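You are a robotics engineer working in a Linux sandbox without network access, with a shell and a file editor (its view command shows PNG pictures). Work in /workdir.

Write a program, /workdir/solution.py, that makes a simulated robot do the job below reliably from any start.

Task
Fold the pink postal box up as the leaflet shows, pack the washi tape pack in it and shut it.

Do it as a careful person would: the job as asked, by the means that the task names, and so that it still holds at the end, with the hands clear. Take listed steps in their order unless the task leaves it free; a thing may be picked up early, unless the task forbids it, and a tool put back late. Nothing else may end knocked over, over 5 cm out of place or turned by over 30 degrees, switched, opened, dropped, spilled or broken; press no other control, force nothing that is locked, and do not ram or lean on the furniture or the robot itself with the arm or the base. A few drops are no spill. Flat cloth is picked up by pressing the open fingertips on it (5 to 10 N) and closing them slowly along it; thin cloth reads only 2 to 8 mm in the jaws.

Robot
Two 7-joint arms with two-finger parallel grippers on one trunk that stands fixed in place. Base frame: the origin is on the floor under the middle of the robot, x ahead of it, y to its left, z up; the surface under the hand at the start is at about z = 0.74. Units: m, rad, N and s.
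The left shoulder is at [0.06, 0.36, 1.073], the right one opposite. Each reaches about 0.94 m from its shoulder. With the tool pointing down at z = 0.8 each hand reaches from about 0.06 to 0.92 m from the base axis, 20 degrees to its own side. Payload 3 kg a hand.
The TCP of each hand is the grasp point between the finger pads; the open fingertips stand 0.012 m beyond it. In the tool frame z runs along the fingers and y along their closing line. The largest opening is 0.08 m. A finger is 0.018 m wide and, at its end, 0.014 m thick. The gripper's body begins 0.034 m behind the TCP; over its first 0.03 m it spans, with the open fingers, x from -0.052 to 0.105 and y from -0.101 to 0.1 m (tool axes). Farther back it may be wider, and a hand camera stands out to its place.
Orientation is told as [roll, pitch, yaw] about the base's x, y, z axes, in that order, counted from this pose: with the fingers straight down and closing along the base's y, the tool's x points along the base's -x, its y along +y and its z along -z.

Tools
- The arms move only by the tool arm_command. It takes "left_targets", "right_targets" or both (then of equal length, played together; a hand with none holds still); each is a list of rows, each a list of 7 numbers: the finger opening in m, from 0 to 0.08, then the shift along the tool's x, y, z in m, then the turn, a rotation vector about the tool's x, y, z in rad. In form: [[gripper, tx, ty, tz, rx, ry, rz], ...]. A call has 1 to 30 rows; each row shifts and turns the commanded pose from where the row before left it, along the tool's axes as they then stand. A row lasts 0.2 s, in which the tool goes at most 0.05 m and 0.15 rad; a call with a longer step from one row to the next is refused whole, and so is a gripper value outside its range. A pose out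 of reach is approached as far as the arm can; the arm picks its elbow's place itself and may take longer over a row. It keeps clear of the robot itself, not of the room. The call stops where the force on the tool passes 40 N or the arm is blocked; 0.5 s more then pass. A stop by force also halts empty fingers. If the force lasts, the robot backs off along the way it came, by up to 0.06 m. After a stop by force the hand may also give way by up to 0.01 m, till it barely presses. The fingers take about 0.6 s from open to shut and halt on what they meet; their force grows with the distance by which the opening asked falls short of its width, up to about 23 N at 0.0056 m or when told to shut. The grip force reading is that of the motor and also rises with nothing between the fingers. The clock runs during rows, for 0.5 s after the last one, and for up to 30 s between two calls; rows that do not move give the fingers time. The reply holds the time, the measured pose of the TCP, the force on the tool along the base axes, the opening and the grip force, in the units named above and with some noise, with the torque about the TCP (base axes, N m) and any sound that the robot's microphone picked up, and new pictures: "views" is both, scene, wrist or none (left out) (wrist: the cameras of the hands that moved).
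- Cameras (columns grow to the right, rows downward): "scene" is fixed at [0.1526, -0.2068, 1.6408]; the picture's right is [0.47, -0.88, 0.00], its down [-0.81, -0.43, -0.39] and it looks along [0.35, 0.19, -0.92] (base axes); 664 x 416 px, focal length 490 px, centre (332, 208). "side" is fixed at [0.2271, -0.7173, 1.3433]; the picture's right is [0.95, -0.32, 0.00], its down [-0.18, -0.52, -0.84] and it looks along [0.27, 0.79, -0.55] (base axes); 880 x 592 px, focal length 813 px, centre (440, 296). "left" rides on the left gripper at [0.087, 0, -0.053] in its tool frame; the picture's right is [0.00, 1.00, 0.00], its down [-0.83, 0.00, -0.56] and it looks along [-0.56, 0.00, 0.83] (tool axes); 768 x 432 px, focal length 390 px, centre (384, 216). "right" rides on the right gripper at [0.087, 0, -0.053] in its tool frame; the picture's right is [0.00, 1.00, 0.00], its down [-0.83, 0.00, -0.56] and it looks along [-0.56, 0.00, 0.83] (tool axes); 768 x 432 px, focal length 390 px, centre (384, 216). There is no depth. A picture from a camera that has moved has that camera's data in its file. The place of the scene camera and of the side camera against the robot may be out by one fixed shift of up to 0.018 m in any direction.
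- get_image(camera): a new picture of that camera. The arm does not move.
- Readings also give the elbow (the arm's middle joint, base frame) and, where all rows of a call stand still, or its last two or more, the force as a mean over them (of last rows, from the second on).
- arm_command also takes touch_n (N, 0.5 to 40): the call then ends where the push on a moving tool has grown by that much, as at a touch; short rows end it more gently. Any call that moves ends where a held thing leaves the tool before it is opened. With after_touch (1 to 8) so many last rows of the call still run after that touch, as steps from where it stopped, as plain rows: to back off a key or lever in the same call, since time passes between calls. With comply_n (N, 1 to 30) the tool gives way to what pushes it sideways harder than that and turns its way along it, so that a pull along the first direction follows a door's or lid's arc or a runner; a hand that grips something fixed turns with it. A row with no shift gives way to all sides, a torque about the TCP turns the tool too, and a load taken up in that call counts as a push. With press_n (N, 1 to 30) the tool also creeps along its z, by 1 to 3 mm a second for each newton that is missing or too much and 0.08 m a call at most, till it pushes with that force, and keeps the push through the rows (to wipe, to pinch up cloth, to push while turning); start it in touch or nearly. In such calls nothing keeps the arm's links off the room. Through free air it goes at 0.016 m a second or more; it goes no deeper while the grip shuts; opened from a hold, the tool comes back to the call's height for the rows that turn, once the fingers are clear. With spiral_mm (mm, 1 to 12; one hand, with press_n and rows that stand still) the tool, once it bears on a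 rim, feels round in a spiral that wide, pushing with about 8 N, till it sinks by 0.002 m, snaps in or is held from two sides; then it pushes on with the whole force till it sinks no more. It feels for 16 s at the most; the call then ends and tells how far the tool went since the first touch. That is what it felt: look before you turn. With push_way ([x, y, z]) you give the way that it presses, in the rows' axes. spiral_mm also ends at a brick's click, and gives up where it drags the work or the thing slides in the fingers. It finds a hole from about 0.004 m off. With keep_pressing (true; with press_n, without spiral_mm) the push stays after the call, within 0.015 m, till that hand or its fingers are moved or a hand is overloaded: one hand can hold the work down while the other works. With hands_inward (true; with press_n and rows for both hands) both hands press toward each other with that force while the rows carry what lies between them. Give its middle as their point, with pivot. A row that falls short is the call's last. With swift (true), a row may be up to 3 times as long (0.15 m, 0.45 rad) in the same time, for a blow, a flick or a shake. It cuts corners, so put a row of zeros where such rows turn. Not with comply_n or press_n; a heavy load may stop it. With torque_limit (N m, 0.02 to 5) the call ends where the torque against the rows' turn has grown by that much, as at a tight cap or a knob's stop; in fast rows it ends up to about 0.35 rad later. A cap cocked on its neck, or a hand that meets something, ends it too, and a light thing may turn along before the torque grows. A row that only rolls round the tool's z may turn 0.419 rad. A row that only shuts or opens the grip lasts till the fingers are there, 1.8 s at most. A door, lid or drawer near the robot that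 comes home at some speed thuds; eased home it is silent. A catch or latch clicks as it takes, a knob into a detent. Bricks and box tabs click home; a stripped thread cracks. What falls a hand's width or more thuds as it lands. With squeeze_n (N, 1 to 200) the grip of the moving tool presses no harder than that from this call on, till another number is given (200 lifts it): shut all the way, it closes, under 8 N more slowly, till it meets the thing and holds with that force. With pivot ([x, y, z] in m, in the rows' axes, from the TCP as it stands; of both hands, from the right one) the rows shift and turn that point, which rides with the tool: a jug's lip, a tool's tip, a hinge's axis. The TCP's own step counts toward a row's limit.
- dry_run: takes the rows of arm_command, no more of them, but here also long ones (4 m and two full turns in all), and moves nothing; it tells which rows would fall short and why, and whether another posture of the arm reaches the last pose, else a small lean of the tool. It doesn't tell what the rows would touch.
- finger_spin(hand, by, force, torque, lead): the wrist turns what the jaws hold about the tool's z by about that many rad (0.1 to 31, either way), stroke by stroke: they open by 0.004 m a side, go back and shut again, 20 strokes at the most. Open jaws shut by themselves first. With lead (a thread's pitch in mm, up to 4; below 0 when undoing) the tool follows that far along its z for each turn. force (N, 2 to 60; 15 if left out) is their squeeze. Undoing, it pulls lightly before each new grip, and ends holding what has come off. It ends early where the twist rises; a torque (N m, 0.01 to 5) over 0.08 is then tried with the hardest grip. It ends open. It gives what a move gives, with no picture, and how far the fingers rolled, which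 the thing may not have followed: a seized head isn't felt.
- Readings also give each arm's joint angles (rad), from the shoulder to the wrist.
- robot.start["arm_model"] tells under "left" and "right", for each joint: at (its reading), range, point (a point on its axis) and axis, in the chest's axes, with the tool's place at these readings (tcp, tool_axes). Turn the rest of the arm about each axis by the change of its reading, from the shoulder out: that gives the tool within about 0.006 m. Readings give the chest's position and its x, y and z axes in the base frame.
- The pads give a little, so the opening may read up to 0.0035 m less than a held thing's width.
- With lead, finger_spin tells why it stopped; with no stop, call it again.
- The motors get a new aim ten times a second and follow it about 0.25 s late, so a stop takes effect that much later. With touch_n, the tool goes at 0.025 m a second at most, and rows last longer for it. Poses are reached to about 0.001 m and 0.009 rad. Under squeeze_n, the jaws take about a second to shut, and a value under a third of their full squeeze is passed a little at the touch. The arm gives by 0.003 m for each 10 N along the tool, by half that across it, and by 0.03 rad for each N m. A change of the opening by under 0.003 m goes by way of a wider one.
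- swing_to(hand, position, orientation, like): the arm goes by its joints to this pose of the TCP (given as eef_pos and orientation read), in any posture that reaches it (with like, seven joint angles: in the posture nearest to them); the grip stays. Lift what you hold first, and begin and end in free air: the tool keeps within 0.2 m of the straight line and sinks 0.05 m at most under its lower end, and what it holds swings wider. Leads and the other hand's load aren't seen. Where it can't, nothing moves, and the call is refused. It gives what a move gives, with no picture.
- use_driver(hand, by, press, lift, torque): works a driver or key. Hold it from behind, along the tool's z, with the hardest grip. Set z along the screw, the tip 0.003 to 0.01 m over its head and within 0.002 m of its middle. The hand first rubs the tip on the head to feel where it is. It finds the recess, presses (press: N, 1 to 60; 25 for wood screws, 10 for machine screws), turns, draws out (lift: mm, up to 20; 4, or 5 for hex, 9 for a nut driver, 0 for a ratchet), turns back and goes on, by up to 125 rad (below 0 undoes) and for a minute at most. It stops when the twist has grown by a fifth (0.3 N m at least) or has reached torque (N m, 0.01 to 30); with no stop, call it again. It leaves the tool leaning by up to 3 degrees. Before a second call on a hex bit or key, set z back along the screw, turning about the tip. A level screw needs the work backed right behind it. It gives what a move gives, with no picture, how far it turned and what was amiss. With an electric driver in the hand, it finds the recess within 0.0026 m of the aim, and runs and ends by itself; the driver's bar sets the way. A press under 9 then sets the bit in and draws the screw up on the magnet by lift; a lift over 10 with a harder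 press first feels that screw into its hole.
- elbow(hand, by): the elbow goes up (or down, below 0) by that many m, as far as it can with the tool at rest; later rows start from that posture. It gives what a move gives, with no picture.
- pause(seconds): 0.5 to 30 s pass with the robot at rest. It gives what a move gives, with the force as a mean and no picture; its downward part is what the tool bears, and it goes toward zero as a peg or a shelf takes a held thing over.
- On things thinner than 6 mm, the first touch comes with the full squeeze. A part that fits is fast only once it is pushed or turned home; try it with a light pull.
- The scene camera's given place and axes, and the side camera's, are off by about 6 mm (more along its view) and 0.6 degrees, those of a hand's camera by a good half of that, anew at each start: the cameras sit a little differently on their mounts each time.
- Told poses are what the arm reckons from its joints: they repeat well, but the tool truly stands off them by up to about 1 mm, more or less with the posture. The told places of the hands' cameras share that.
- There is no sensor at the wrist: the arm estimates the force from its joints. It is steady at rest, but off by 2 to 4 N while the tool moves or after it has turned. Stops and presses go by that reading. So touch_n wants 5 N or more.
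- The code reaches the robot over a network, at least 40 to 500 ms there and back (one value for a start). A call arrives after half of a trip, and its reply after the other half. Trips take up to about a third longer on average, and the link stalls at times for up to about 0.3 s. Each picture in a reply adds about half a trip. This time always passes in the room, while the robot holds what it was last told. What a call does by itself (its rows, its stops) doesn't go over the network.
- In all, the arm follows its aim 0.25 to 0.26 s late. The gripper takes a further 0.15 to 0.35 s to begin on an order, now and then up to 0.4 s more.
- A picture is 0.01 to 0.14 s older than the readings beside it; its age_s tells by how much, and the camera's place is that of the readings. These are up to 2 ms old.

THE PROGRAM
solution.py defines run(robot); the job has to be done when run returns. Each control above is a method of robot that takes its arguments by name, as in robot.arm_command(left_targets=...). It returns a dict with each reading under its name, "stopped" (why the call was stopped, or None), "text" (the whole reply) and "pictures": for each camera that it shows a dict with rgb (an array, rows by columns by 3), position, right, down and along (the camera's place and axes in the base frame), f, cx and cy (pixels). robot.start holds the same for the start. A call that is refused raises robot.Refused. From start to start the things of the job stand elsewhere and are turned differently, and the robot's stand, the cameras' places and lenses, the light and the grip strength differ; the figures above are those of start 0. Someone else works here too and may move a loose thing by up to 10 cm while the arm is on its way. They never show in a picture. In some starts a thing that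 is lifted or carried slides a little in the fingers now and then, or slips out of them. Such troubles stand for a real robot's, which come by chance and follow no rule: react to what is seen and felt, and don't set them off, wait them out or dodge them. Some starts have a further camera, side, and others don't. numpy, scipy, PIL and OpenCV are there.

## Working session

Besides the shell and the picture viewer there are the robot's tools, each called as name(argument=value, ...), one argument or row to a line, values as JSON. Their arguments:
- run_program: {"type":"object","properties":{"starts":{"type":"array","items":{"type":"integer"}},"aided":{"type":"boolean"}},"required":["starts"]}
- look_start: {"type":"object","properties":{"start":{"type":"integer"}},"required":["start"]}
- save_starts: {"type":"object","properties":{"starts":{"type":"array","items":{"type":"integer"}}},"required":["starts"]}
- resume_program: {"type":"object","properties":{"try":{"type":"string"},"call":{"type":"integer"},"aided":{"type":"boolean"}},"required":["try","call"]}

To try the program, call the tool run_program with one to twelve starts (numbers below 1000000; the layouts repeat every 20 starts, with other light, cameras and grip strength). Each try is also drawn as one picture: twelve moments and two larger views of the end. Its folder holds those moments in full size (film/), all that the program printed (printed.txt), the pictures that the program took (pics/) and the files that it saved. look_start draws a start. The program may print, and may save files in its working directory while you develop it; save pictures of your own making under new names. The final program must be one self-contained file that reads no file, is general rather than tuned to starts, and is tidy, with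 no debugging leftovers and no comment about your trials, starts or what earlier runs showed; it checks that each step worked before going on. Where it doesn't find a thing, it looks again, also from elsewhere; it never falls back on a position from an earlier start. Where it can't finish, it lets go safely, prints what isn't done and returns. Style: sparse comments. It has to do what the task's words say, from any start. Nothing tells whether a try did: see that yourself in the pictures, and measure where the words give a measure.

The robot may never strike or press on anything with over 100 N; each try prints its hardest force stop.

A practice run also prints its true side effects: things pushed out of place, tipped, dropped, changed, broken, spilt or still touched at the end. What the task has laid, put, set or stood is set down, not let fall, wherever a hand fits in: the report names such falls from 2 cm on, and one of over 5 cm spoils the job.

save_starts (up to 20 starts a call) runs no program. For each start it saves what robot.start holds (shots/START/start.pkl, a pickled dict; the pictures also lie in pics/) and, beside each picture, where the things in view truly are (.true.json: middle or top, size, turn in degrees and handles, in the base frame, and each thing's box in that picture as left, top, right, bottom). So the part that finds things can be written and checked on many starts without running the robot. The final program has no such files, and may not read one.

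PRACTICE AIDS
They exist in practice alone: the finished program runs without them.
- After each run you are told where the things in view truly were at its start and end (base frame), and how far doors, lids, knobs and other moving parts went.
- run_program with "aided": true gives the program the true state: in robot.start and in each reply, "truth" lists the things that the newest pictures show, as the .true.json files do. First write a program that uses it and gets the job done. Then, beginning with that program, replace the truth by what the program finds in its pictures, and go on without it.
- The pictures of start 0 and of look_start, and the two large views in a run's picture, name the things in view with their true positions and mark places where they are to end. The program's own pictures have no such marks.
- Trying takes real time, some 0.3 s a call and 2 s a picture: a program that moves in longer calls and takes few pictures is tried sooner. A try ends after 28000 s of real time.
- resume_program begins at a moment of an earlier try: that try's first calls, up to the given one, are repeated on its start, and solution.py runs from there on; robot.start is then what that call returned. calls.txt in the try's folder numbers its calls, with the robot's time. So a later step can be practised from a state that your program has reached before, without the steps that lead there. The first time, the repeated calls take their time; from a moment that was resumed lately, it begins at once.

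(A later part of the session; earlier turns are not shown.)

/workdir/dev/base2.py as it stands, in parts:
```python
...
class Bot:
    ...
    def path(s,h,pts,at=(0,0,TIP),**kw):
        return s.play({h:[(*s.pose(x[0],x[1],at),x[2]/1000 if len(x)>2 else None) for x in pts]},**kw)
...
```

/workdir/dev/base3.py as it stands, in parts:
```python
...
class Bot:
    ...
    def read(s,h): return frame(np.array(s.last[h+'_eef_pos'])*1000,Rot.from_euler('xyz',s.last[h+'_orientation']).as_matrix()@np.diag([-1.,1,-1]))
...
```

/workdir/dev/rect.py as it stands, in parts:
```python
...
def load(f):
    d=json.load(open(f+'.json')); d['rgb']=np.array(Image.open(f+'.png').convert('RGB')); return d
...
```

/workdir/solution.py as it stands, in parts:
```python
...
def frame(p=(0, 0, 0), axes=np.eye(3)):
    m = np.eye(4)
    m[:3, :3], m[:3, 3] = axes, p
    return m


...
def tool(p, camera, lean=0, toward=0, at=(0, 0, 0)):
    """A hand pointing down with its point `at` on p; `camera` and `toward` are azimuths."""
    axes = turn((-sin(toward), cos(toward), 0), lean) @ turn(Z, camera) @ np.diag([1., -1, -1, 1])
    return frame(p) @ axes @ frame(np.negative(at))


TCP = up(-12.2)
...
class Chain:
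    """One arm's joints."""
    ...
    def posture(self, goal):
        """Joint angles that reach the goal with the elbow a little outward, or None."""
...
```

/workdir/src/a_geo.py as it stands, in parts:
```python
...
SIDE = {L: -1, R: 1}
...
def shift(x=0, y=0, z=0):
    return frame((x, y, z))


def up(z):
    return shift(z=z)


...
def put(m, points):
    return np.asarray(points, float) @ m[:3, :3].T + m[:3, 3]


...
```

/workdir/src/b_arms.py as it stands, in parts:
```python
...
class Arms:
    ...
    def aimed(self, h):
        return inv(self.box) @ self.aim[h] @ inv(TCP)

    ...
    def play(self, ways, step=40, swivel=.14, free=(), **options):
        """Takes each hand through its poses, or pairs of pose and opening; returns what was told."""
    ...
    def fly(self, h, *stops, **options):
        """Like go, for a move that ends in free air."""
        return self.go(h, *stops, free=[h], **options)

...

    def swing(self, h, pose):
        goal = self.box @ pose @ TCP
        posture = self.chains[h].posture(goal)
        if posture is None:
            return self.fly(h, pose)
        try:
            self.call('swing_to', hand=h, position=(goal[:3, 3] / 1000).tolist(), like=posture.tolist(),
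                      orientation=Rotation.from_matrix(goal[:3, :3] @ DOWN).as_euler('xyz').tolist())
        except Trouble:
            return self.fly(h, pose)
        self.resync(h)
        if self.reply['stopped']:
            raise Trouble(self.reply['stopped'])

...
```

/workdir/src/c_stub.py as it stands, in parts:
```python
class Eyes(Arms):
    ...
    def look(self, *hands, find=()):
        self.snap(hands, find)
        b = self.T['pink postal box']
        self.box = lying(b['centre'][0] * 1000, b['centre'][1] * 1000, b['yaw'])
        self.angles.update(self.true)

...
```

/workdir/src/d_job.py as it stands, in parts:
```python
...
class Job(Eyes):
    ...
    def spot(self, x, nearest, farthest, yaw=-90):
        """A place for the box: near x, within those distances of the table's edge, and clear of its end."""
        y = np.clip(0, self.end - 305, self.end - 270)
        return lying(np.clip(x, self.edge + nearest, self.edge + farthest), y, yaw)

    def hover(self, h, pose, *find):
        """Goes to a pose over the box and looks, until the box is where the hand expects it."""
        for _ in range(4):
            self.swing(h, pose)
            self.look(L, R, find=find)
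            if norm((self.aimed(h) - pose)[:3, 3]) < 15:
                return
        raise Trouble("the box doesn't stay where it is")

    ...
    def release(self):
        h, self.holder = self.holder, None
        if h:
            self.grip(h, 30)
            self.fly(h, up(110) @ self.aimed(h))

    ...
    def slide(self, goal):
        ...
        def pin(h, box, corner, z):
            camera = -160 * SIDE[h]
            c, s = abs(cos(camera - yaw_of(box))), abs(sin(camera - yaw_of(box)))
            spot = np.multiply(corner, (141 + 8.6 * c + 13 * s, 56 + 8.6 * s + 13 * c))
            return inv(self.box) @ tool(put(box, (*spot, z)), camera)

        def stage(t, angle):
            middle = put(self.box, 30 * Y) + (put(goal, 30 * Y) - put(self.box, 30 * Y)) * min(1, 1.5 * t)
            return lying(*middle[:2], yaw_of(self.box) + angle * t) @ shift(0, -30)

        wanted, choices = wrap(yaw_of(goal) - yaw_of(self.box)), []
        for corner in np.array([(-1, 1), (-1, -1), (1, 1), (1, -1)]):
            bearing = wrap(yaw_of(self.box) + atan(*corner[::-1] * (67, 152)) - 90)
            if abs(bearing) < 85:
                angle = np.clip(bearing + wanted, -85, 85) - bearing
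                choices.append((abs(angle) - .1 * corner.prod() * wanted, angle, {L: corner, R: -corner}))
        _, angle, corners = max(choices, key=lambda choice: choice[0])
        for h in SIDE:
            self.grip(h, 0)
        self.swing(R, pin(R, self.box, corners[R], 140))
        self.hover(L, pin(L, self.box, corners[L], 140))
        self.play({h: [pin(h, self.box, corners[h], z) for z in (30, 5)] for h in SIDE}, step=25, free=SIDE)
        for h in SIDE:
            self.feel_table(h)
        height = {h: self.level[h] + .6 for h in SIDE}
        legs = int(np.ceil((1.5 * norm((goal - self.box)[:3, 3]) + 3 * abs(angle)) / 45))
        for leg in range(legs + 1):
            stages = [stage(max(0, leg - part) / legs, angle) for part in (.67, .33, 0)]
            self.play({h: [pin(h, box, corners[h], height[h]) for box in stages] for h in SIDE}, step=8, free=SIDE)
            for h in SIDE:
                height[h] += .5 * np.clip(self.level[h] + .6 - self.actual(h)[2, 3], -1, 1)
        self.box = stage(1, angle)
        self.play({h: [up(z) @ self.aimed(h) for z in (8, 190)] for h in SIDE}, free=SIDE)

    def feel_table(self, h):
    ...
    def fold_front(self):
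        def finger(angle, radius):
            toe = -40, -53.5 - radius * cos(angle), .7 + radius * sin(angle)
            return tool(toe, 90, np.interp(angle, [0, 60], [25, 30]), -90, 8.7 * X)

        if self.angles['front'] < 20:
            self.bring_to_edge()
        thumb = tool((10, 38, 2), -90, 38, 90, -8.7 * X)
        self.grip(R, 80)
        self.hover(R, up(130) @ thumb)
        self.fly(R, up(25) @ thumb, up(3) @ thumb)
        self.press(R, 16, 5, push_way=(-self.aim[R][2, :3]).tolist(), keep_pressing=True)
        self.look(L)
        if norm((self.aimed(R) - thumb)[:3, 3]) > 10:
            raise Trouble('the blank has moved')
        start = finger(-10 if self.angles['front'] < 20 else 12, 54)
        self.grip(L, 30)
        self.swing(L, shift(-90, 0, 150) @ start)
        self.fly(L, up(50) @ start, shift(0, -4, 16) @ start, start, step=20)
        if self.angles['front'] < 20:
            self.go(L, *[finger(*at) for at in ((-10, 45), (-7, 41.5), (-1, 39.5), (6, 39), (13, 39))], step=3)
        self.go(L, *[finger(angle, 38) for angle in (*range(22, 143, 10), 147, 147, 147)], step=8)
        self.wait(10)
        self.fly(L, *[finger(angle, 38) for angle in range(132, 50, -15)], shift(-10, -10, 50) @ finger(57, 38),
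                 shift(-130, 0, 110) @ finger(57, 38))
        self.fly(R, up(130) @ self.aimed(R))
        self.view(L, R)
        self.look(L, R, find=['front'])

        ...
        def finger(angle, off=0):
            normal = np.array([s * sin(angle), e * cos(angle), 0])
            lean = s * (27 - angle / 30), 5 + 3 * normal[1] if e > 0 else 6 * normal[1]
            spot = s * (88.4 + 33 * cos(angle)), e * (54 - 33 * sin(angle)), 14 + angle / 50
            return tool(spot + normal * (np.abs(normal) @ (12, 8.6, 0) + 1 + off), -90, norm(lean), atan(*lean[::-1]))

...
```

```bash
cd /workdir && cat dev/build.py dev/wrap.py dev/t2.py dev/last.sh dev/sides.py dev/mont.py dev/rect.py; wc -l dev/sim.py
```

```text
"""python dev/build.py [final] [stub] [halt] [last=NAME] [from=RUNDIR:N:NAME]"""
import sys,os,re
os.chdir('/workdir'); A=dict((a.split('=',1)+[1])[:2] for a in sys.argv[1:])
s=''.join(open('src/'+f).read() for f in ('a_geo.py','b_arms.py','c_stub.py' if 'stub' in A else 'c_eyes.py','d_job.py'))
if 'final' not in A:
    first,state=[],None
    if 'from' in A:
        d,n,name=A['from'].split(':'); first=[name]; state=open(f'runs/{d}/state{n}.pkl','rb').read()
    s+=open('dev/wrap.py').read()+re.search(r'ARM=.*\n',open('dev/base3.py').read())[0]+f"FIRST={first!r}; STATE={state!r}; LAST={A.get('last')!r}; HALT={'halt' in A}\n"
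    if 'extra' in A: s+=open('dev/'+A['extra']+'.py').read()
open('solution.py','w').write(s); compile(s,'solution.py','exec')


# ---- development wrapper
import json, pickle, sys, time
LONG = {'front wall': 'front', 'back wall': 'back', 'tuck flap': 'tuck', 'lid': 'lid'}
for _s in SIDE:
    LONG.update({f'{_s} front ear': f'{_s} front ear', f'{_s} back ear': f'{_s} back ear', f'{_s} outer wall': f'{_s} wall', f'{_s} wall top': f'{_s} rim', f'{_s} inner wall': f'{_s} lining', f'{_s} lid wing': f'{_s} wing'})
def short(n): return n if ' ' not in n else n[0] + {'wall': 'O', 'rim': 'T', 'lining': 'I', 'wing': 'w', 'front ear': 'fe', 'back ear': 'be'}[n.split(' ', 1)[1]]
def fm(v, d=0): return '[' + ' '.join(f'{x + 0:.{d}f}' for x in np.round(v, d)) + ']'
class Tap:
    def __init__(s, robot, dev): s._r = robot; s._d = dev; s.start = robot.start; s.Refused = robot.Refused
    def __getattr__(s, k):
        def f(**kw):
            r = getattr(s._r, k)(**kw); s._d.saw(k, kw, r); return r
        return f
class Dev(Job):
    def __init__(s, robot):
        s.T = {}; s.true = {}; s.shown = {}; s.n = 0; s.looks = []; s.logf = open('log.txt', 'w'); s.peak = {}
        tap = Tap(robot, s); s.note(robot.start)
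        if 'arm_model' not in robot.start:
            tap.start = dict(robot.pause(seconds=.5), arm_model=ARM)
        super().__init__(tap)
    def log(s, *a): print(*a, file=s.logf, flush=True)
    def note(s, r):
        for t in r.get('truth') or []:
            s.T[t['name']] = t
            k = LONG.get(t['name'][16:])
            if k: s.true[k] = t['now']
    def saw(s, k, kw, r):
        s.n += 1; s.note(r)
        if k == 'get_image': return
        f = sys._getframe(3)
        while f.f_code.co_name in ('call', 'play', 'go', 'fly', 'grip', 'seize', 'press', 'wait', 'swing', 'park', 'around'): f = f.f_back
        s.reply = r
        o = f"  {s.n}:{r['t']:.0f} {f.f_code.co_name}+{f.f_lineno - f.f_code.co_firstlineno}" + ('' if k == 'arm_command' else ' ' + k)
        for h in SIDE:
            if h + '_targets' in kw or (k == 'pause'):
                o += f" {h[0]}{fm(s.actual(h)[:3, 3])} e{fm((s.actual(h) - s.aimed(h))[:3, 3], 1)} F{fm(s.box[:3, :3].T @ r[h + '_force'])} g{s.width(h):.1f}"
        b = s.T.get('pink postal box')
        if b: o += f" |{fm(put(inv(s.box), np.array(b['centre']) * 1000))} {wrap(b['yaw'] - yaw_of(s.box)):.0f}/{b['tilt']}"
        for n, a in s.true.items():
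            if abs(a - s.shown.get(n, 0)) >= 2: o += f' {short(n)}={a:.0f}'; s.shown[n] = a
        known = ("stops so far", 't:', 'left_', 'right_', 'chest', 'left joints allow', 'right joints allow')
        o += ''.join(' !!' + l[:110] for l in r['text'].split('\n') if not l.startswith(known) and (k != 'swing_to' or r['stopped']))
        notes = {a: b for a, b in r.get('notes', {}).items() if a[1] != 'f' or a.endswith('table') or b > 25}
        if notes: o += ' {' + ' '.join(f'{a}={b:.0f}' for a, b in notes.items()) + '}'
        s.log(o)
    def snap(s, hands, find):
        shots = {}
        for c in ('scene', *hands):
            shots[c] = s.robot.get_image(camera=c)['pictures'][c]
            if shots[c]: shots[c] = dict(shots[c], n=s.n)
        s.looks.append(dict(n=s.n, shots={c: p and {k: v for k, v in p.items() if k != 'rgb'} for c, p in shots.items()}, find=list(find), box=s.box, angles=dict(s.angles), pack=s.pack, T=dict(s.T), true=dict(s.true), locked=set(s.locked), step=getattr(s, 'step', ''),
                            reply={k: v for k, v in s.reply.items() if k not in ('pictures', 'truth')}))
        pickle.dump(s.looks, open('looks.pkl', 'wb'))
        return shots
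    def attempt(s, name, do, done):
        if FIRST and not name.startswith(FIRST[0]): return True
        FIRST.clear(); s.step = name
        s.log('STEP', name, s.n, repr(dict(box=[round(float(x), 1) for x in (*s.box[:2, 3], yaw_of(s.box))], edge=s.edge and round(s.edge), end=s.end and round(s.end), holder=s.holder, locked=s.locked)))
        pickle.dump({k: v for k, v in vars(s).items() if k in KEEP}, open(f'state{s.n}.pkl', 'wb'))
        def did():
            try: do()
            except Trouble as e:
                s.log('TROUBLE', str(e)[:150])
                if 'side' in s.robot.start.get('pictures', {}) or 1:
                    try: s.robot.get_image(camera='side')
                    except Exception: pass
                if HALT: raise SystemExit
                raise
        ok = super().attempt(name, did, done)
        if LAST and name.startswith(LAST): raise SystemExit
        return ok
KEEP = ('box', 'angles', 'pack', 'locked', 'edge', 'end', 'holder', 'grasp', 'resting', 'level', 'aim', 'doubt', 'held', 'opening', 'mounts', 'true', 'T', 'n')
_Job = Job
def run(robot):
    job = Dev(robot)
    if STATE: vars(job).update(pickle.loads(STATE))
    try: job.work(); job.log('DONE')
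    except SystemExit: pass
    except Unfinished as e:
        job.log('UNFINISHED', str(e)[:60])
        try: job.withdraw()
        except Trouble: pass
import os,sys,time; sys.path[:0]=['/workdir','/workdir/dev']
from sim import *
import solution
LAY={0:(399,-103,-75,577,136,153,275,225),1:(486,-123,-97,450,88,9,325,125),3:(494,-13,102,733,68,-172,325,125),5:(348,-98,-78,541,52,-25,225,125),7:(362,55,-87,508,138,-86,225,225),8:(379,-90,-134,532,106,148,225,195),11:(471,-323,-41,499,-21,53,325,75),14:(446,14,-112,532,226,-5,325,275),16:(359,-101,-94,578,98,55,275,175),18:(684,-105,162,702,75,-124,525,175)}
n=int(sys.argv[1]); a=LAY[n]; os.makedirs(f'/tmp/w{n}',exist_ok=True); os.chdir(f'/tmp/w{n}')
s=Sim(box=a[:3],pack=(*a[3:6],12),xf=a[6],yl=a[7],start=n,k=140,fmu=.7)
t=time.time(); solution.run(s); s.save(); print(time.time()-t)
cd /workdir; date +%T; for d in $(ls -d runs/*/ | tail -${1:-1}); do echo == $d $(ls $d/pics | grep -v json | grep -v ^000 | tr '\n' ' '); cat $d/log.txt | tail -${2:-200}; done
import cv2,numpy as np,glob,sys
d=sorted(glob.glob('/workdir/runs/*/'))[-1]
f=sorted(glob.glob(d+'pics/*_side.png'))[-int(sys.argv[1]):]
cv2.imwrite('/workdir/pics/m.png',np.hstack([cv2.imread(x)[190:510,180:500] for x in f]))
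import sys
from PIL import Image, ImageDraw
def mont(files,out,cols=2,rot=False,scale=1.0):
    ims=[Image.open(f).convert('RGB') for f in files]
    ims=[im.rotate(180) if rot and ('left' in f or 'right' in f) else im for im,f in zip(ims,files)]
    ims=[im.resize((int(im.width*scale),int(im.height*scale))) for im in ims]
    w=max(i.width for i in ims);h=max(i.height for i in ims)
    W=Image.new('RGB',(w*cols,h*((len(ims)+cols-1)//cols)))
    for i,im in enumerate(ims):
        ImageDraw.Draw(im).text((3,3),files[i].split('/')[-1],fill=(255,255,0))
        W.paste(im,((i%cols)*w,(i//cols)*h))
    W.save(out)
if __name__=='__main__':
    mont(sys.argv[4:],'/workdir/pics/'+sys.argv[1]+'.png',int(sys.argv[2]),True,float(sys.argv[3]))
import numpy as np, json, cv2
from PIL import Image
def load(f):
    d=json.load(open(f+'.json')); d['rgb']=np.array(Image.open(f+'.png').convert('RGB')); return d
def proj(c,P):
    d=P-np.array(c['position']); z=d@np.array(c['along'])
    return np.stack([c['cx']+c['f']*(d@np.array(c['right']))/z, c['cy']+c['f']*(d@np.array(c['down']))/z],-1)
def rect(c,o,u,v,ur,vr,s,grid=10):
    U,V=np.meshgrid(np.arange(ur[0],ur[1],1/s),np.arange(vr[1],vr[0],-1/s))
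    P=np.array(o)+U[...,None]*np.array(u)/1000+V[...,None]*np.array(v)/1000
    px=proj(c,P).astype(np.float32)-.5
    im=cv2.remap(c['rgb'],px[...,0],px[...,1],cv2.INTER_CUBIC)
    ov=im.copy()
    if grid:
      for a in range(-1000,1000,grid):
        cv2.line(ov,(int((a-ur[0])*s),0),(int((a-ur[0])*s),9999),(0,255,255) if a%(5*grid) else (0,0,255),1)
        cv2.line(ov,(0,int((vr[1]-a)*s)),(9999,int((vr[1]-a)*s)),(0,255,255) if a%(5*grid) else (0,0,255),1)
      im=cv2.addWeighted(im,.7,ov,.3,0)
      for a in range(-1000,1000,grid*2):
        cv2.putText(im,str(a),(int((a-ur[0])*s),12),0,.4,(255,255,0)); cv2.putText(im,str(a),(0,int((vr[1]-a)*s)),0,.4,(255,255,0))
    return im
190 dev/sim.py
```

```bash
cd /workdir && cat dev/sim.py
```

```text
"""Rough offline stand-in for the robot: floating hands, elasto-plastic card, kinematic arms."""
import mujoco, sys
sys.path.insert(0,'/workdir/dev')
from geo import *
from scipy.spatial import ConvexHull
def cube(x,y,z): return [(a,b,c) for a in x for b in y for c in z]
def cyl(r,z0,z1): return [(r*cos(a),r*sin(a),z) for a in range(0,360,30) for z in (z0,z1)]
HAND={'body':cube((-22,22),(-100,100),(-46,))+cube((-31,31),(-102,102),(-60,-105)),
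      'blk':cube((-52,-25),(-22,22),(-58,-95)),'cam':cube((70,105),(-18,18),(-48,-80)),
      'strut':cube((80,92),(-7,7),(-70,))+cube((25,40),(-7,7),(-118,)),'l7':cyl(46,-105,-200)}
FING=cube((-8.6,8.6),(0,13),(0,))+cube((-10.5,10.5),(0,26.4),(-42,-52))
def seg(a,b,c,d):
    t=np.linspace(0,1,12)[:,None]; return np.linalg.norm((a+(b-a)*t)[:,None]-(c+(d-c)*t)[None],axis=2).min()
class Arm:
    def __init__(s,m):
        s.q0=np.array(m['at']); s.q=s.q0.copy(); s.lim=np.array(m['range']); o=np.array([0,0,1072.8])
        s.pt=np.array(m['point'])*1000+o; s.ax=np.array(m['axis']); s.ax/=np.linalg.norm(s.ax,axis=1)[:,None]
        s.T0=frame(np.array(m['tcp'])*1000+o,Rot.from_matrix(np.array(m['tool_axes']).T).as_matrix())
    def fk(s,q):
        Rs=Rot.from_rotvec(s.ax*(q-s.q0)[:,None]).as_matrix(); T=np.eye(4); P=[]; A=[]
        for i in range(7):
            P.append(put(T,s.pt[i])); A.append(T[:3,:3]@s.ax[i]); T=T@frame(s.pt[i]-Rs[i]@s.pt[i],Rs[i])
        return T@s.T0,np.array(P),np.array(A)
    def ik(s,goal):
        for it in range(25):
            T,P,A=s.fk(s.q); e=np.r_[(goal[:3,3]-T[:3,3])/1000,Rot.from_matrix(goal[:3,:3]@T[:3,:3].T).as_rotvec()*.3]
            if np.abs(e).max()<2e-4: break
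            J=np.r_[np.cross(A,T[:3,3]-P).T/1000,A.T*.3]
            dq=J.T@np.linalg.solve(J@J.T+1e-4*np.eye(6),e)
            blocked=((s.q+dq<s.lim[:,0])|(s.q+dq>s.lim[:,1]))
            if blocked.any() and it%2: J[:,blocked]=0; dq=J.T@np.linalg.solve(J@J.T+1e-4*np.eye(6),e)
            s.q=np.clip(s.q+np.clip(dq,-.2,.2),*s.lim.T)
        return np.linalg.norm(e)*1000
    def caps(s):
        T,P,A=s.fk(s.q); z=T[:3,2]
        return [(P[0]-Z*330,P[0],75),(P[0],P[2],65),(P[2],P[3],65),(P[3],P[4],60),(P[4],P[6]-107*z,55),(P[6]-150*z,P[6]-20*z,48),(P[4]-np.sign(P[0,1])*A[5]*75,P[4]-np.sign(P[0,1])*A[5]*65+(P[3]-P[4])*.35,50)]
class Refused(Exception): pass
class Sim:
    Refused=Refused
    def __init__(s,box=(360,-100,-90),ang={},pack=(578,98,55,10),start=16,k=100,mu=.5,hands=None,latched=(),leaf=660,fmu=.9,xf=275,yl=175):
        st=pickle.load(open(f'/workdir/shots/{start}/start.pkl','rb'))
        s.arm={h:Arm(st['arm_model'][h]) for h in (L,R)}; s.meshes={}; s.model=st['arm_model']
        def geom(name,pts,extra=''):
            s.meshes[name]=np.array(pts,float); return f'<geom name="{name}" type="mesh" mesh="{name}" {extra}/>'
        f=lambda v:' '.join(f'{x:.6g}' for x in np.ravel(v))
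        s.len={}
        def body(n):
            par,at,ax,pts=PANELS[n]; pts=np.array(pts)
            area=abs(np.sum(pts[:,0]*np.roll(pts[:,1],1)-pts[:,1]*np.roll(pts[:,0],1)))/2
            o=f'<body name="{n}">'
            if par is None: o+='<freejoint/>'
            else:
                l=np.ptp(pts[:,0 if ax[0] else 1])/177; s.len[n]=l
                o+=f'<joint name="{n}" pos="{f(np.array(at)/1000)}" axis="{f(ax)}" stiffness="{k/13*l*.0573}" frictionloss="{k*l*.00007}" damping="{l*.004}" armature="2e-5" solimpfriction=".999 .999 .001" solreffriction=".004 1"/>'
            o+=geom(n,[(a,b,z) for a,b in pts for z in (.1,1.9)],f'mass="{max(area*5.3e-7,.0005)}" contype="1" conaffinity="15"')
            return o+''.join(body(c) for c in PANELS if PANELS[c][0]==n)+'</body>'
        w=body('base')+'<body name="pack"><freejoint/>'+geom('pack',cube((-62,62),(-22,22),(-10,10)),'mass=".04" contype="1" conaffinity="15"')+'</body>'
        eq=act=''
        for h,ct in ((L,2),(R,4)):
            c=f'contype="{ct}" conaffinity="{15-ct}"'
            w+=f'<body name="{h}" gravcomp="1"><freejoint/><inertial pos="0 0 0" mass="4" diaginertia=".05 .05 .05"/>'+''.join(geom(h[0].upper()+n,p,c) for n,p in HAND.items())
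            for sg,n in ((1,'p'),(-1,'m')):
                w+=f'<body name="{h}{n}" gravcomp="1"><joint name="{h}{n}" type="slide" axis="0 {sg} 0" range="0 .04" damping="300" armature="1"/>'+geom(h[0].upper()+'f'+n,np.array(FING)*(1,sg,1),c+' mass=".02" friction="%s"'%fmu)+'</body>'
                act+=f'<position joint="{h}{n}" kp="8200" forcerange="-23 23"/>'
            w+='</body>'; eq+=f'<joint joint1="{h}p" joint2="{h}m" solref=".004 1" solimp=".99 .99 .001"/>'
        for q in 'lr': eq+=''.join(f'<joint name="{q}{n}" joint1="{q}{n}" polycoef="1.5708 0 0 0 0" solref=".01 1" solimp=".999 .999 .001" active="false"/>' for n in ('O','T','I','fe','be'))
        eq+='<joint name="lockF" joint1="F" polycoef="1.5708 0 0 0 0" solref=".01 1" solimp=".999 .999 .001" active="%s"/>'%str(len(latched)==2).lower()
        s.xf=xf; s.yl=yl; c='contype="8" conaffinity="7"'
        fixed=f'<geom name="table" type="box" size=".31 .6 .02" pos="{xf/1000+.31} {yl/1000-.6} .72" {c}/>'+geom('PLATE',cube((-100,150),(-500,500),(700,740)),c)+geom('PEGS',cube((xf+120,xf+280),(yl-703,yl-647),(740,760))+cube((xf+137,xf+263),(yl-683,yl-667),(788,)),c)+geom('SIGN',cube((xf+408,xf+601),(yl-510,yl-70),(740,))+cube((xf+601,),(yl-510,yl-70),(1005,)),c)
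        xml=f'''<mujoco><option timestep=".001" cone="elliptic" impratio="10" integrator="implicitfast"><flag multiccd="enable"/></option>
<default><geom friction="{mu}" solref=".004 1" solimp=".99 .999 .0005"/></default>
<asset>{''.join(f'<mesh name="{n}" vertex="{f(p/1000)}"/>' for n,p in s.meshes.items())}</asset>
<worldbody>{fixed}{w}</worldbody><equality>{eq}</equality><actuator>{act}</actuator></mujoco>'''
        s.m=m=mujoco.MjModel.from_xml_string(xml); s.d=d=mujoco.MjData(m)
        s.names=list(s.len); s.adr=np.array([m.joint(n).qposadr[0] for n in s.names])
        s.jid=[m.joint(n).id for n in s.names]; s.My=k*np.array([s.len[n] for n in s.names]); s.peak=np.array([13+abs(np.ravel(ang.get(n,0))[-1])/.6 for n in s.names])
        s.place('base',shift(box[0],box[1],740)@turn(Z,box[2])); s.place('pack',shift(pack[0],pack[1],740+pack[3])@turn(Z,pack[2]))
        for n,a in ang.items():
            a=a if isinstance(a,tuple) else (a,a*.95); i=m.joint(n).qposadr[0]; d.qpos[i]=np.radians(a[0]); m.qpos_spring[i]=np.radians(a[1])
        for q,sg in (('l',-1),('r',1)):
            i=m.equality(q+'O').id; d.eq_active[i:i+5]=q in latched
        s.aim={}; s.g={}; s.keep={}; s.sq={L:23,R:23}; s.leaf=leaf
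        for h in (L,R):
            a=s.arm[h]; T=a.T0
            if hands and h in hands:
                D=inv(T)@hands[h]@shift(z=-TIP); r=Rot.from_matrix(D[:3,:3]).as_rotvec()
                for t in np.linspace(0,1,20): a.ik(T@frame(D[:3,3]*t,Rot.from_rotvec(r*t).as_matrix()))
                T=T@D
            s.aim[h]=T; s.g[h]=.08; s.place(h,T@shift(z=TIP)); d.joint(h+'p').qpos=d.joint(h+'m').qpos=.04
        s.bid={h:m.body(h).id for h in (L,R)}; s.dof={h:m.body(h).dofadr[0] for h in (L,R)}
        s.gname=[m.geom(i).name for i in range(m.ngeom)]; s.shots=[]
        mujoco.mj_forward(m,d); s.notes={}; s.run(s.aim,.2); s.start=s.reply()
    def place(s,n,T):
        a=s.m.jnt_qposadr[s.m.body(n).jntadr[0]]; s.d.qpos[a:a+7]=[*T[:3,3]/1000,*np.roll(Rot.from_matrix(T[:3,:3]).as_quat(),1)]
    def pose(s,n): b=s.d.body(n); return frame(b.xpos*1000,b.xmat.reshape(3,3))
    def run(s,to,dt):
        m,d=s.m,s.d; N=int(dt/.005); tr={}; ts=np.arange(1,N+1)/N; e=np.zeros(3); f6=np.zeros(6)
        for h in (L,R):
            a=s.aim[h]; b=to.get(h,a); r=Rot.from_matrix(a[:3,:3])*Rot.from_rotvec(Rot.from_matrix(a[:3,:3].T@b[:3,:3]).as_rotvec()*ts[:,None])
            p=(a[:3,3]+(b[:3,3]-a[:3,3])*ts[:,None]+r.apply([0,0,TIP]))/1000
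            tr[h]=(p,np.roll(r.as_quat(),1,axis=1),(p[-1]-p[0])/dt*N/(N-1),Rot.from_matrix(a[:3,:3].T@b[:3,:3]).as_rotvec()/dt)
        d.ctrl[:]=np.repeat([s.g[h]/2 if s.g[h]>0 else -.003 for h in (L,R)],2)
        m.actuator_forcerange[:,0]=np.repeat([-min(23,s.sq[h]) for h in (L,R)],2)
        for i in range(N):
            for h,(p,q,v,w) in tr.items():
                b=s.bid[h]; k=s.dof[h]; mujoco.mju_subQuat(e,q[i],d.xquat[b])
                d.qfrc_applied[k:k+3]=4500*(p[i]-d.xpos[b])+250*(v-d.qvel[k:k+3])
                d.qfrc_applied[k+3:k+6]=60*e+3*(w-d.qvel[k+3:k+6])
            mujoco.mj_step(m,d,5)
            if i%4: continue
            th=np.degrees(d.qpos[s.adr]); t0=np.degrees(m.qpos_spring[s.adr])
            s.peak=np.maximum(s.peak,abs(th)); gap=13+.43*(s.peak-13); m.jnt_stiffness[s.jid]=s.My/gap*.0573
            rev=np.minimum(gap,36); t0=np.clip(t0+(th-t0)*.02/90,th-np.where(t0>=0,gap,rev),th+np.where(t0<=0,gap,rev)); m.qpos_spring[s.adr]=np.radians(t0)
            for q,sg in (('l',-1),('r',1)):
                j=m.equality(q+'O').id
                if not d.eq_active[j] and th[s.names.index(q+'O')]>80 and np.linalg.norm(put(s.pose(q+'I'),(sg*190.8,0,1))-put(s.pose('base'),(sg*85.9,0,2)))<2.5 and th[s.names.index(q+'T')]>84: d.eq_active[j:j+3]=1; s.notes['sound click '+q]=0
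            s.F={L:np.zeros(3),R:np.zeros(3)}
            for j in range(d.ncon):
                c=d.contact[j]; a,b=s.gname[c.geom1],s.gname[c.geom2]
                for x,y,sg in ((a,b,-1),(b,a,1)):
                    if x[0] in 'LR':
                        mujoco.mj_contactForce(m,d,j,f6); s.F[L if x[0]=='L' else R]+=sg*c.frame.reshape(3,3).T@f6[:3]
                        key=(x[:2] if x[1]=='f' else x.upper())+':'+y; s.notes[key]=max(s.notes.get(key,0),f6[0])
        s.aim.update(to)
    def reply(s,stopped=None):
        r={'t':s.d.time,'stopped':stopped,'pictures':{c:None for c in ('scene','side',L,R)}}
        for h in (L,R):
            T=s.pose(h)@shift(z=-TIP); r[h+'_eef_pos']=T[:3,3]/1000; r[h+'_orientation']=Rot.from_matrix(T[:3,:3]@np.diag([-1.,1,-1])).as_euler('xyz')
            r[h+'_force']=s.F[h]; r[h+'_torque']=np.zeros(3); r[h+'_grip_width']=2*s.d.joint(h+'p').qpos[0]; r[h+'_finger_force']=-s.d.actuator_force[0 if h==L else 2]; r[h+'_joint angles']=s.arm[h].q
        tr=[]
        for n,name,z in (('base','pink postal box',1),('pack','washi tape pack',0)):
            T=s.pose(n); tr.append({'name':name,'centre':put(T,(0,0,z))/1000,'yaw':atan(T[1,0],T[0,0]),'tilt':round(np.degrees(np.arccos(min(1,T[2,2]))))})
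        LN=dict(F='front wall',B='back wall',lid='lid',tk='tuck flap',**{q[0]+a:q+' '+b for q in (L,R) for a,b in dict(fe='front ear',be='back ear',O='outer wall',T='wall top',I='inner wall',w='lid wing').items()})
        tr+=[{'name':'pink postal box '+LN[n],'now':a} for n,a in zip(s.names,np.degrees(s.d.qpos[s.adr]))]+[{'name':'letter rack','centre':[(s.xf+200)/1000,(s.yl-675)/1000]}]
        r['chest position']=[0,0,1.0728]; r['chest axes']=np.eye(3); r['arm_model']=s.model
        r['truth']=tr; r['angles']=dict(zip(s.names,np.degrees(s.d.qpos[s.adr])))
        r['text']='t:'+(f'\n{stopped}' if stopped else '')+''.join('\n'+k for k in s.notes if 'sound' in k)
        r['notes']={k:v for k,v in s.notes.items() if 'sound' not in k}; s.notes={}
        return r
    def arm_command(s,left_targets=None,right_targets=None,press_n=None,push_way=None,squeeze_n=None,touch_n=None,**kw):
        W={h:x for h,x in ((L,left_targets),(R,right_targets)) if x}
        for h in W:
            if squeeze_n: s.sq[h]=squeeze_n
        for rows in zip(*W.values()):
            to={}; dt=.2
            for h,row in zip(W,rows):
                to[h]=s.aim[h]@frame(np.array(row[1:4])*1000,Rot.from_rotvec(row[4:]).as_matrix())
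                if row[0]!=s.g[h] and np.abs(row[1:]).max()<1e-6: dt=.8
                s.g[h]=row[0]
                if press_n:
                    way=s.aim[h][:3,:3]@(push_way or Z); to[h]=frame(way*np.clip((press_n+s.F[h]@way)/5,-2,2))@to[h]
                e=s.arm[h].ik(to[h]); a=s.arm[h]; mg=np.minimum(a.q-a.lim[:,0],a.lim[:,1]-a.q)
                if e>1: s.notes[h[0].upper()+'REACH']=max(e,s.notes.get(h[0].upper()+'REACH',0))
                if mg.min()<.1: s.notes[f'{h[0].upper()}JOINT{mg.argmin()+1}']=mg.min()
            A,B=s.arm[L].caps(),s.arm[R].caps(); gap=min(seg(a[0],a[1],b[0],b[1])-a[2]-b[2] for a in A[2:] for b in B[2:])
            if gap<25: s.notes['ARMGAP']=min(gap,s.notes.get('ARMGAP',99))
            s.run(to,dt)
            for h in (L,R):
                if np.linalg.norm(s.F[h])>40 or (touch_n and h in W and np.linalg.norm(s.F[h])>touch_n):
                    s.aim={k:s.pose(k)@shift(z=-TIP) for k in (L,R)}; s.run({},.3)
                    return s.reply(f'stopped {h}: '+('touch' if touch_n else 'force limit'))
        if press_n and not kw.get('keep_pressing'):
            for h in W: s.aim[h]=s.pose(h)@shift(z=-TIP)
        s.run({},.3); return s.reply()
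    def swing_to(s,hand,position,orientation,like):
        T=frame(np.array(position)*1000,Rot.from_euler('xyz',orientation).as_matrix()@np.diag([-1.,1,-1])); s.arm[hand].q=np.array(like)
        s.run({hand:T},1.5); s.run({},.3); return s.reply()
    def pause(s,seconds):
        s.run({},.3); th=s.d.qpos[s.adr]; s.m.qpos_spring[s.adr]+=(th-s.m.qpos_spring[s.adr])*seconds/90; s.d.time+=seconds; return s.reply()
    def get_image(s,camera):
        if camera=='side': s.shots.append(s.draw())
        return s.reply()
    def draw(s,size=300):
        c=put(s.pose('base'),(0,40,60)); out=[]
        for az,el in ((-80,12),(-160,35)):
            al=-np.array([cos(az)*cos(el),sin(az)*cos(el),sin(el)]); rt=np.cross(al,Z); rt/=np.linalg.norm(rt); M=np.array([rt,np.cross(al,rt),al])
            im=np.full((size,size*4//3,3),235,np.uint8); zb=np.full(im.shape[:2],1e9); yy,xx=np.mgrid[:size,:size*4//3]
            for n,p in s.meshes.items():
                if n in ('PLATE','SIGN'): continue
                P=(put(s.pose(s.m.body(s.m.geom(n).bodyid[0]).name),p)-c)@M.T*size/330+(size*2/3,size/2,0); H=ConvexHull(P)
                col=np.array((90,140,230) if n[0]=='L' else (90,200,120) if n[0]=='R' else (200,200,60) if n=='pack' else (245,140,150))
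                for t,e in zip(H.simplices,H.equations):
                    if e[2]>-1e-3: continue
                    mk=cv2.fillConvexPoly(np.zeros(zb.shape,np.uint8),np.int32(P[t,:2]*16),1,shift=4)>0
                    z=np.clip(-(e[0]*xx+e[1]*yy+e[3])/e[2],P[t,2].min(),P[t,2].max()); mk&=z<zb; zb[mk]=z[mk]
                    im[mk]=col*(.6+.4*(e[:3]@M@[-.3,-.5,.8]))
            out.append(im)
        return np.vstack(out)
    def save(s,name='s'):
        if s.shots: cv2.imwrite(f'/workdir/pics/{name}.png',np.hstack(s.shots[-5:])[...,::-1])
```

```bash
cd /workdir && python dev/build.py stub halt && echo ok
```

```text
ok
```

run_program(
  starts=[16],
  aided=true,
)

```text
start 16: the program ran to its end; ended at 56 s after 36 calls; force stops 0; side effects: none; picture: runs/057_start16/film.png
truly, at the start (base frame, m): pink postal box middle [0.359, -0.101, 0.741], turned -94.0 degrees; washi tape pack middle [0.578, 0.098, 0.75], turned 55.0 degrees; pink postal box inside top [0.363, -0.101, 0.742], turned -94.0 degrees; pink postal box right back ear middle [0.427, -0.218, 0.741], turned to 0.0 degrees (shut 90.0, open 0.0); pink postal box right lid wing middle [0.507, -0.212, 0.741], turned to 0.0 degrees (shut 90.0, open 0.0); leaflet middle [0.784, -0.115, 0.873], turned -90.0 degrees; pink postal box right inner wall middle [0.347, -0.267, 0.741], turned to 0.0 degrees (shut 90.0, open 0.0); pink postal box right wall top middle [0.349, -0.242, 0.741], turned to 0.0 degrees (shut 90.0, open 0.0); letter peg middle [0.475, -0.5, 0.767], turned -90.0 degrees; pink postal box left lid wing middle [0.522, -0.013, 0.741], turned to 0.0 degrees (shut 90.0, open 0.0); pink postal box right outer wall middle [0.351, -0.215, 0.741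], turned to 0.0 degrees (shut 90.0, open 0.0); letter peg middle [0.42, -0.5, 0.767], turned -90.0 degrees; letter peg middle [0.53, -0.5, 0.767], turned -90.0 degrees; letter rack middle [0.475, -0.5, 0.75], turned -90.0 degrees; pink postal box lid middle [0.513, -0.112, 0.741], turned to -0.0 degrees (shut 90.0, open 0.0); pink postal box back wall middle [0.437, -0.106, 0.741], turned to -0.0 degrees (shut 90.0, open 0.0)
truly, at the end (base frame, m): pink postal box middle [0.359, -0.101, 0.741], turned -94.0 degrees; washi tape pack middle [0.614, 0.127, 0.75], turned -179.0 degrees; pink postal box inside top [0.363, -0.101, 0.742], turned -94.0 degrees; pink postal box right inner wall middle [0.347, -0.267, 0.741], turned to 0.0 degrees (shut 90.0, open 0.0); pink postal box right front ear middle [0.275, -0.206, 0.741], turned to -0.0 degrees (shut 90.0, open 0.0); pink postal box right wall top middle [0.349, -0.242, 0.741], turned to 0.0 degrees (shut 90.0, open 0.0); pink postal box right outer wall middle [0.351, -0.215, 0.741], turned to 0.0 degrees (shut 90.0, open 0.0); pink postal box right back ear middle [0.427, -0.218, 0.741], turned to 0.0 degrees (shut 90.0, open 0.0); pink postal box front wall middle [0.282, -0.095, 0.741], turned to -0.0 degrees (shut 90.0, open 0.0); pink postal box left inner wall middle [0.372, 0.066, 0.741], turned to 0.0 degrees (shut 90.0, open 0.0); pink postal box left wall top middle [0.37, 0.04, 0.741], turned to 0.0 degrees (shut 90.0, open 0.0); pink postal box left outer wall middle [0.368, 0.014, 0.741], turned to 0.0 degrees (shut 90.0, open 0.0); pink postal box left back ear middle [0.443, 0.005, 0.741], turned to 0.0 degrees (shut 90.0, open 0.0); pink postal box back wall middle [0.437, -0.106, 0.741], turned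 to -0.0 degrees (shut 90.0, open 0.0); pink postal box left front ear middle [0.292, 0.016, 0.741], turned to -0.0 degrees (shut 90.0, open 0.0); pink postal box right lid wing middle [0.507, -0.212, 0.741], turned to 0.0 degrees (shut 90.0, open 0.0)
truly, parts that move: pink postal box right back ear turns from 90 (shut) to 0 (open) degrees: 0 at the start, 0 to 0 on the way, 0 at the end; pink postal box right lid wing turns from 90 (shut) to 0 (open) degrees: 0 at the start, 0 to 0 on the way, 0 at the end; pink postal box right inner wall turns from 90 (shut) to 0 (open) degrees: 0 at the start, 0 to 0 on the way, 0 at the end; pink postal box right wall top turns from 90 (shut) to 0 (open) degrees: 0 at the start, 0 to 0 on the way, 0 at the end; pink postal box left lid wing turns from 90 (shut) to 0 (open) degrees: 0 at the start, 0 to 0 on the way, 0 at the end; pink postal box right outer wall turns from 90 (shut) to 0 (open) degrees: 0 at the start, 0 to 0 on the way, 0 at the end; pink postal box lid turns from 90 (shut) to 0 (open) degrees: -0 at the start, -0 to -0 on the way, -0 at the end; pink postal box back wall turns from 90 (shut) to 0 (open) degrees: -0 at the start, -0 to -0 on the way, -0 at the end
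```

```bash
cd /workdir && sh dev/last.sh; tail -5 runs/057_start16/printed.txt; tail -3 runs/057_start16/calls.txt
```

```text
02:36:09
== runs/057_start16/ 003_scene.png 004_scene.png 008_scene.png 009_left.png 010_right.png 014_scene.png 015_left.png 016_right.png 021_scene.png 022_left.png 030_scene.png 031_left.png 035_scene.png 036_left.png 037_right.png 042_side.png
STEP finding the box 0 {'box': [0.0, 0.0, 0.0], 'edge': None, 'end': None, 'holder': None, 'locked': set()}
  1:2 survey+2 swing_to |[359 -101 1] -94/0
  2:5 survey+2 swing_to |[359 -101 1] -94/0
  5:9 survey+7 swing_to |[0 0 1] 0/0
  6:14 survey+7 swing_to |[0 0 1] 0/0
  10:17 survey+7 swing_to |[0 0 1] 0/0
  11:20 survey+7 r[132 -77 235] e[0.0 -0.3 -0.5] F[-1 1 -1] g80.1 |[0 0 1] 0/0
  15:27 survey+9 swing_to |[0 0 1] 0/0
STEP moving the pack aside 15 {'box': [359.0, -101.0, -94.0], 'edge': 275, 'end': 175, 'holder': None, 'locked': set()}
  16:29 lift_pack+5 l[-111 -94 235] e[1.2 -0.4 0.0] F[-1 -1 -1] g75.0 |[0 0 1] 0/0
  17:32 lift_pack+7 swing_to |[0 0 1] 0/0
  20:34 lift_pack+11 l[-213 205 10] e[0.6 0.6 0.4] F[0 -2 -1] g75.0 |[0 0 1] 0/0
  21:36 lift_pack+12 l[-214 205 10] e[-0.4 -0.2 -0.3] F[0 -2 -2] g43.2 |[0 0 1] 0/0
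  22:40 clear_pack+3 l[-245 240 20] e[0.3 0.2 0.7] F[1 0 -1] g43.2 |[0 0 1] 0/0
  23:41 set_pack+1 l[-245 239 10] e[0.3 -0.6 0.3] F[1 0 -1] g43.2 |[0 0 1] 0/0
  24:42 set_pack+2 l[-245 239 10] e[0.3 -0.5 0.4] F[1 0 -1] g52.2 |[0 0 1] 0/0
  25:44 set_pack+3 l[-246 239 159] e[-0.3 -0.1 -0.7] F[0 0 -2] g52.2 |[0 0 1] 0/0
STEP folding the front wall 27 {'box': [359.0, -101.0, -94.0], 'edge': 275, 'end': 175, 'holder': None, 'locked': set()}
  28:48 view+3 swing_to |[0 0 1] 0/0
  29:49 view+3 swing_to |[0 0 1] 0/0
  33:51 slide+20 l[-200 30 215] e[0.0 -0.4 0.1] F[-1 -1 -1] g0.0 |[0 0 1] 0/0
  34:53 slide+20 r[200 30 215] e[0.1 0.2 0.1] F[1 2 -2] g0.0 |[0 0 1] 0/0
  35:56 slide+21 r[162 -53 149] e[5.9 15.9 9.4] F[-1 1 0] g0.0 |[0 0 1] 0/0 !!right hand out of reach, approached as far as the arm can: row 8 (row 8: joint 2, 4 at its end (1 is at the sh
TROUBLE a pose is out of reach
34 52.6 s arm_command
35 56.3 s arm_command
36 56.4 s get_image
```

```bash
cd /workdir && cat > /tmp/r.py <<'E'
import sys,pickle; sys.path.insert(0,'/workdir')
from solution import *
st=pickle.load(open('shots/16/start.pkl','rb'))
chest = frame(np.multiply(st['chest position'], 1000), Rotation.from_matrix(np.transpose(st['chest axes'])).as_matrix())
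c=Chain(st['arm_model'][R],chest)
print(c.limits, c.points, c.axes.round(2), c.tcp.round(1))
for z in (0,50,100,150,200,250,300):
  o=[]
  for lean in (0,10,20):
    rs=[r for r in list(range(140,400,10))+list(range(700,950,10)) if c.posture(tool((60+r,-360,740+z),-160,lean,0)@TCP) is not None]
    o.append((min(rs),max(rs)))
  print(z,o)
for n in range(20):
    st=pickle.load(open(f'shots/{n}/start.pkl','rb')); print(n,st['chest position'],st['chest axes'][0], st['arm_model'][R]['point'][0])
E
python /tmp/r.py
```

```text
[[-2.86234 -1.72788 -2.86234  0.10472 -2.86234 -0.57596 -3.64774]
 [ 2.86234  1.72788  2.86234  3.03687  2.86234  3.12414  2.07694]] [[  60.24399519 -359.8759712  1073.2       ]
 [  60.24399519 -359.8759712  1073.2       ]
 [ -59.95427519 -364.22405086 1365.4       ]
 [  15.84191875 -354.69373162 1396.7       ]
 [ 375.42764998 -318.94989447 1243.        ]
 [ 375.42764998 -318.94989447 1243.        ]
 [ 463.32448295 -311.0147351  1136.2       ]] [[ 0.    0.    1.  ]
 [-0.04  1.    0.  ]
 [-0.38 -0.01  0.92]
 [-0.11  0.99 -0.03]
 [ 0.81  0.07 -0.58]
 [-0.09  1.   -0.  ]
 [ 0.   -0.   -1.  ]] [[-1.0000e+00 -0.0000e+00  0.0000e+00  4.6350e+02]
 [-0.0000e+00  1.0000e+00 -0.0000e+00 -3.1100e+02]
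 [-0.0000e+00 -0.0000e+00 -1.0000e+00  1.0362e+03]
 [ 0.0000e+00  0.0000e+00  0.0000e+00  1.0000e+00]]
0 [(150, 790), (200, 730), (140, 390)]
50 [(270, 800), (260, 760), (220, 720)]
100 [(300, 800), (270, 760), (230, 720)]
150 [(310, 800), (270, 760), (230, 720)]
200 [(300, 800), (250, 760), (210, 710)]
250 [(270, 790), (220, 750), (180, 700)]
300 [(220, 780), (160, 730), (140, 390)]
0 [-0.0, 0.0001, 1.0728] [1.0, 0.0004, 0.0] [0.06, -0.36, 0.0]
1 [0.0, -0.0001, 1.0729] [1.0, 0.0004, 0.0] [0.06, -0.36, 0.0]
2 [-0.0, -0.0002, 1.073] [1.0, 0.0004, 0.0] [0.06, -0.36, 0.0]
3 [-0.0002, 0.0, 1.0731] [1.0, 0.0004, 0.0] [0.06, -0.36, 0.0]
4 [0.0, 0.0001, 1.0731] [1.0, 0.0004, 0.0] [0.06, -0.36, 0.0]
5 [-0.0001, 0.0001, 1.073] [1.0, 0.0004, 0.0] [0.06, -0.36, 0.0]
6 [0.0001, -0.0002, 1.0732] [1.0, 0.0, 0.0] [0.06, -0.36, 0.0]
7 [0.0, 0.0001, 1.0729] [1.0, 0.0004, 0.0] [0.06, -0.36, 0.0]
8 [0.0001, -0.0002, 1.0731] [1.0, 0.0004, 0.0] [0.06, -0.36, 0.0]
9 [-0.0002, -0.0, 1.0731] [1.0, 0.0004, 0.0] [0.06, -0.36, 0.0]
10 [-0.0, -0.0001, 1.073] [1.0, 0.0004, 0.0] [0.06, -0.36, 0.0]
11 [-0.0, -0.0001, 1.0732] [1.0, 0.0004, 0.0] [0.06, -0.36, 0.0]
12 [-0.0001, 0.0001, 1.0729] [1.0, 0.0, 0.0] [0.06, -0.36, 0.0]
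13 [0.0, 0.0001, 1.0731] [1.0, 0.0, 0.0] [0.06, -0.36, 0.0]
14 [-0.0, 0.0, 1.0729] [1.0, 0.0004, 0.0] [0.06, -0.36, 0.0]
15 [-0.0, 0.0, 1.0732] [1.0, 0.0004, 0.0] [0.06, -0.36, 0.0]
16 [0.0001, 0.0001, 1.0732] [1.0, 0.0004, 0.0] [0.06, -0.36, 0.0]
17 [-0.0001, 0.0001, 1.0729] [1.0, 0.0004, 0.0] [0.06, -0.36, 0.0]
18 [0.0001, 0.0, 1.0729] [1.0, 0.0004, 0.0] [0.06, -0.36, 0.0]
19 [0.0, 0.0001, 1.0731] [1.0, 0.0004, 0.0] [0.06, -0.36, 0.0]
```

```bash
cd /workdir && python - <<'E'
import re
p='src/b_arms.py'; s=open(p).read()
s=s.replace('''    def swing(self, h, pose):
        goal =''','''    def within_reach(self, h, pose, nearest=310):
        """The pose, moved along the table so that its wrist is neither too near its shoulder nor too far."""
        way = (put(pose, -220 * Z) - put(inv(self.box), self.chains[h].points[0])) * (1, 1, 0)
        return frame(way * (np.clip(norm(way), nearest, 795) / norm(way) - 1)) @ pose

    def rise(self, h, height=130):
        here = self.aimed(h)
        self.fly(h, up(45) @ here, self.within_reach(h, up(height) @ here))

    def swing(self, h, pose):
        pose = self.within_reach(h, pose)
        goal =''')
open(p,'w').write(s)
p='src/d_job.py'; s=open(p).read()
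s=s.replace('''            self.swing(h, pose)
            self.look(L, R, find=find)
            if norm((self.aimed(h) - pose)[:3, 3]) < 15:
''','''            self.swing(h, pose)
            expected = self.aimed(h)
            self.look(L, R, find=find)
            if norm((self.aimed(h) - expected)[:3, 3]) < 15:
''')
s=s.replace("self.fly(h, up(110) @ self.aimed(h))","self.rise(h)")
s=s.replace("self.fly(R, up(130) @ self.aimed(R))","self.rise(R)")
s=s.replace('''                choices.append((abs(angle) - .1 * corner.prod() * wanted, angle, {L: corner, R: -corner}))
''','''                ends = [(h, pin(h, stage(t, angle), -SIDE[h] * corner, 0)) for h in SIDE for t in (0, .67, 1)]
                short = sum(norm(self.within_reach(h, pose, 275) - pose) for h, pose in ends)
                choices.append((abs(angle) - .1 * corner.prod() * wanted - short, angle, {L: corner, R: -corner}))
''')
s=s.replace('''        self.play({h: [up(z) @ self.aimed(h) for z in (8, 190)] for h in SIDE}, free=SIDE)
''','''        for h in SIDE:
            self.rise(h)
''')
s=s.replace("y = np.clip(0, self.end - 305, self.end - 270)","y = np.clip(-40, self.end - 305, self.end - 270)")
s=s.replace("shift(-130, 0, 110) @ finger(57, 38))","self.within_reach(L, shift(-130, 0, 110) @ finger(57, 38)))")
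open(p,'w').write(s)
E
python dev/build.py stub halt
```

```text
(no output)
```

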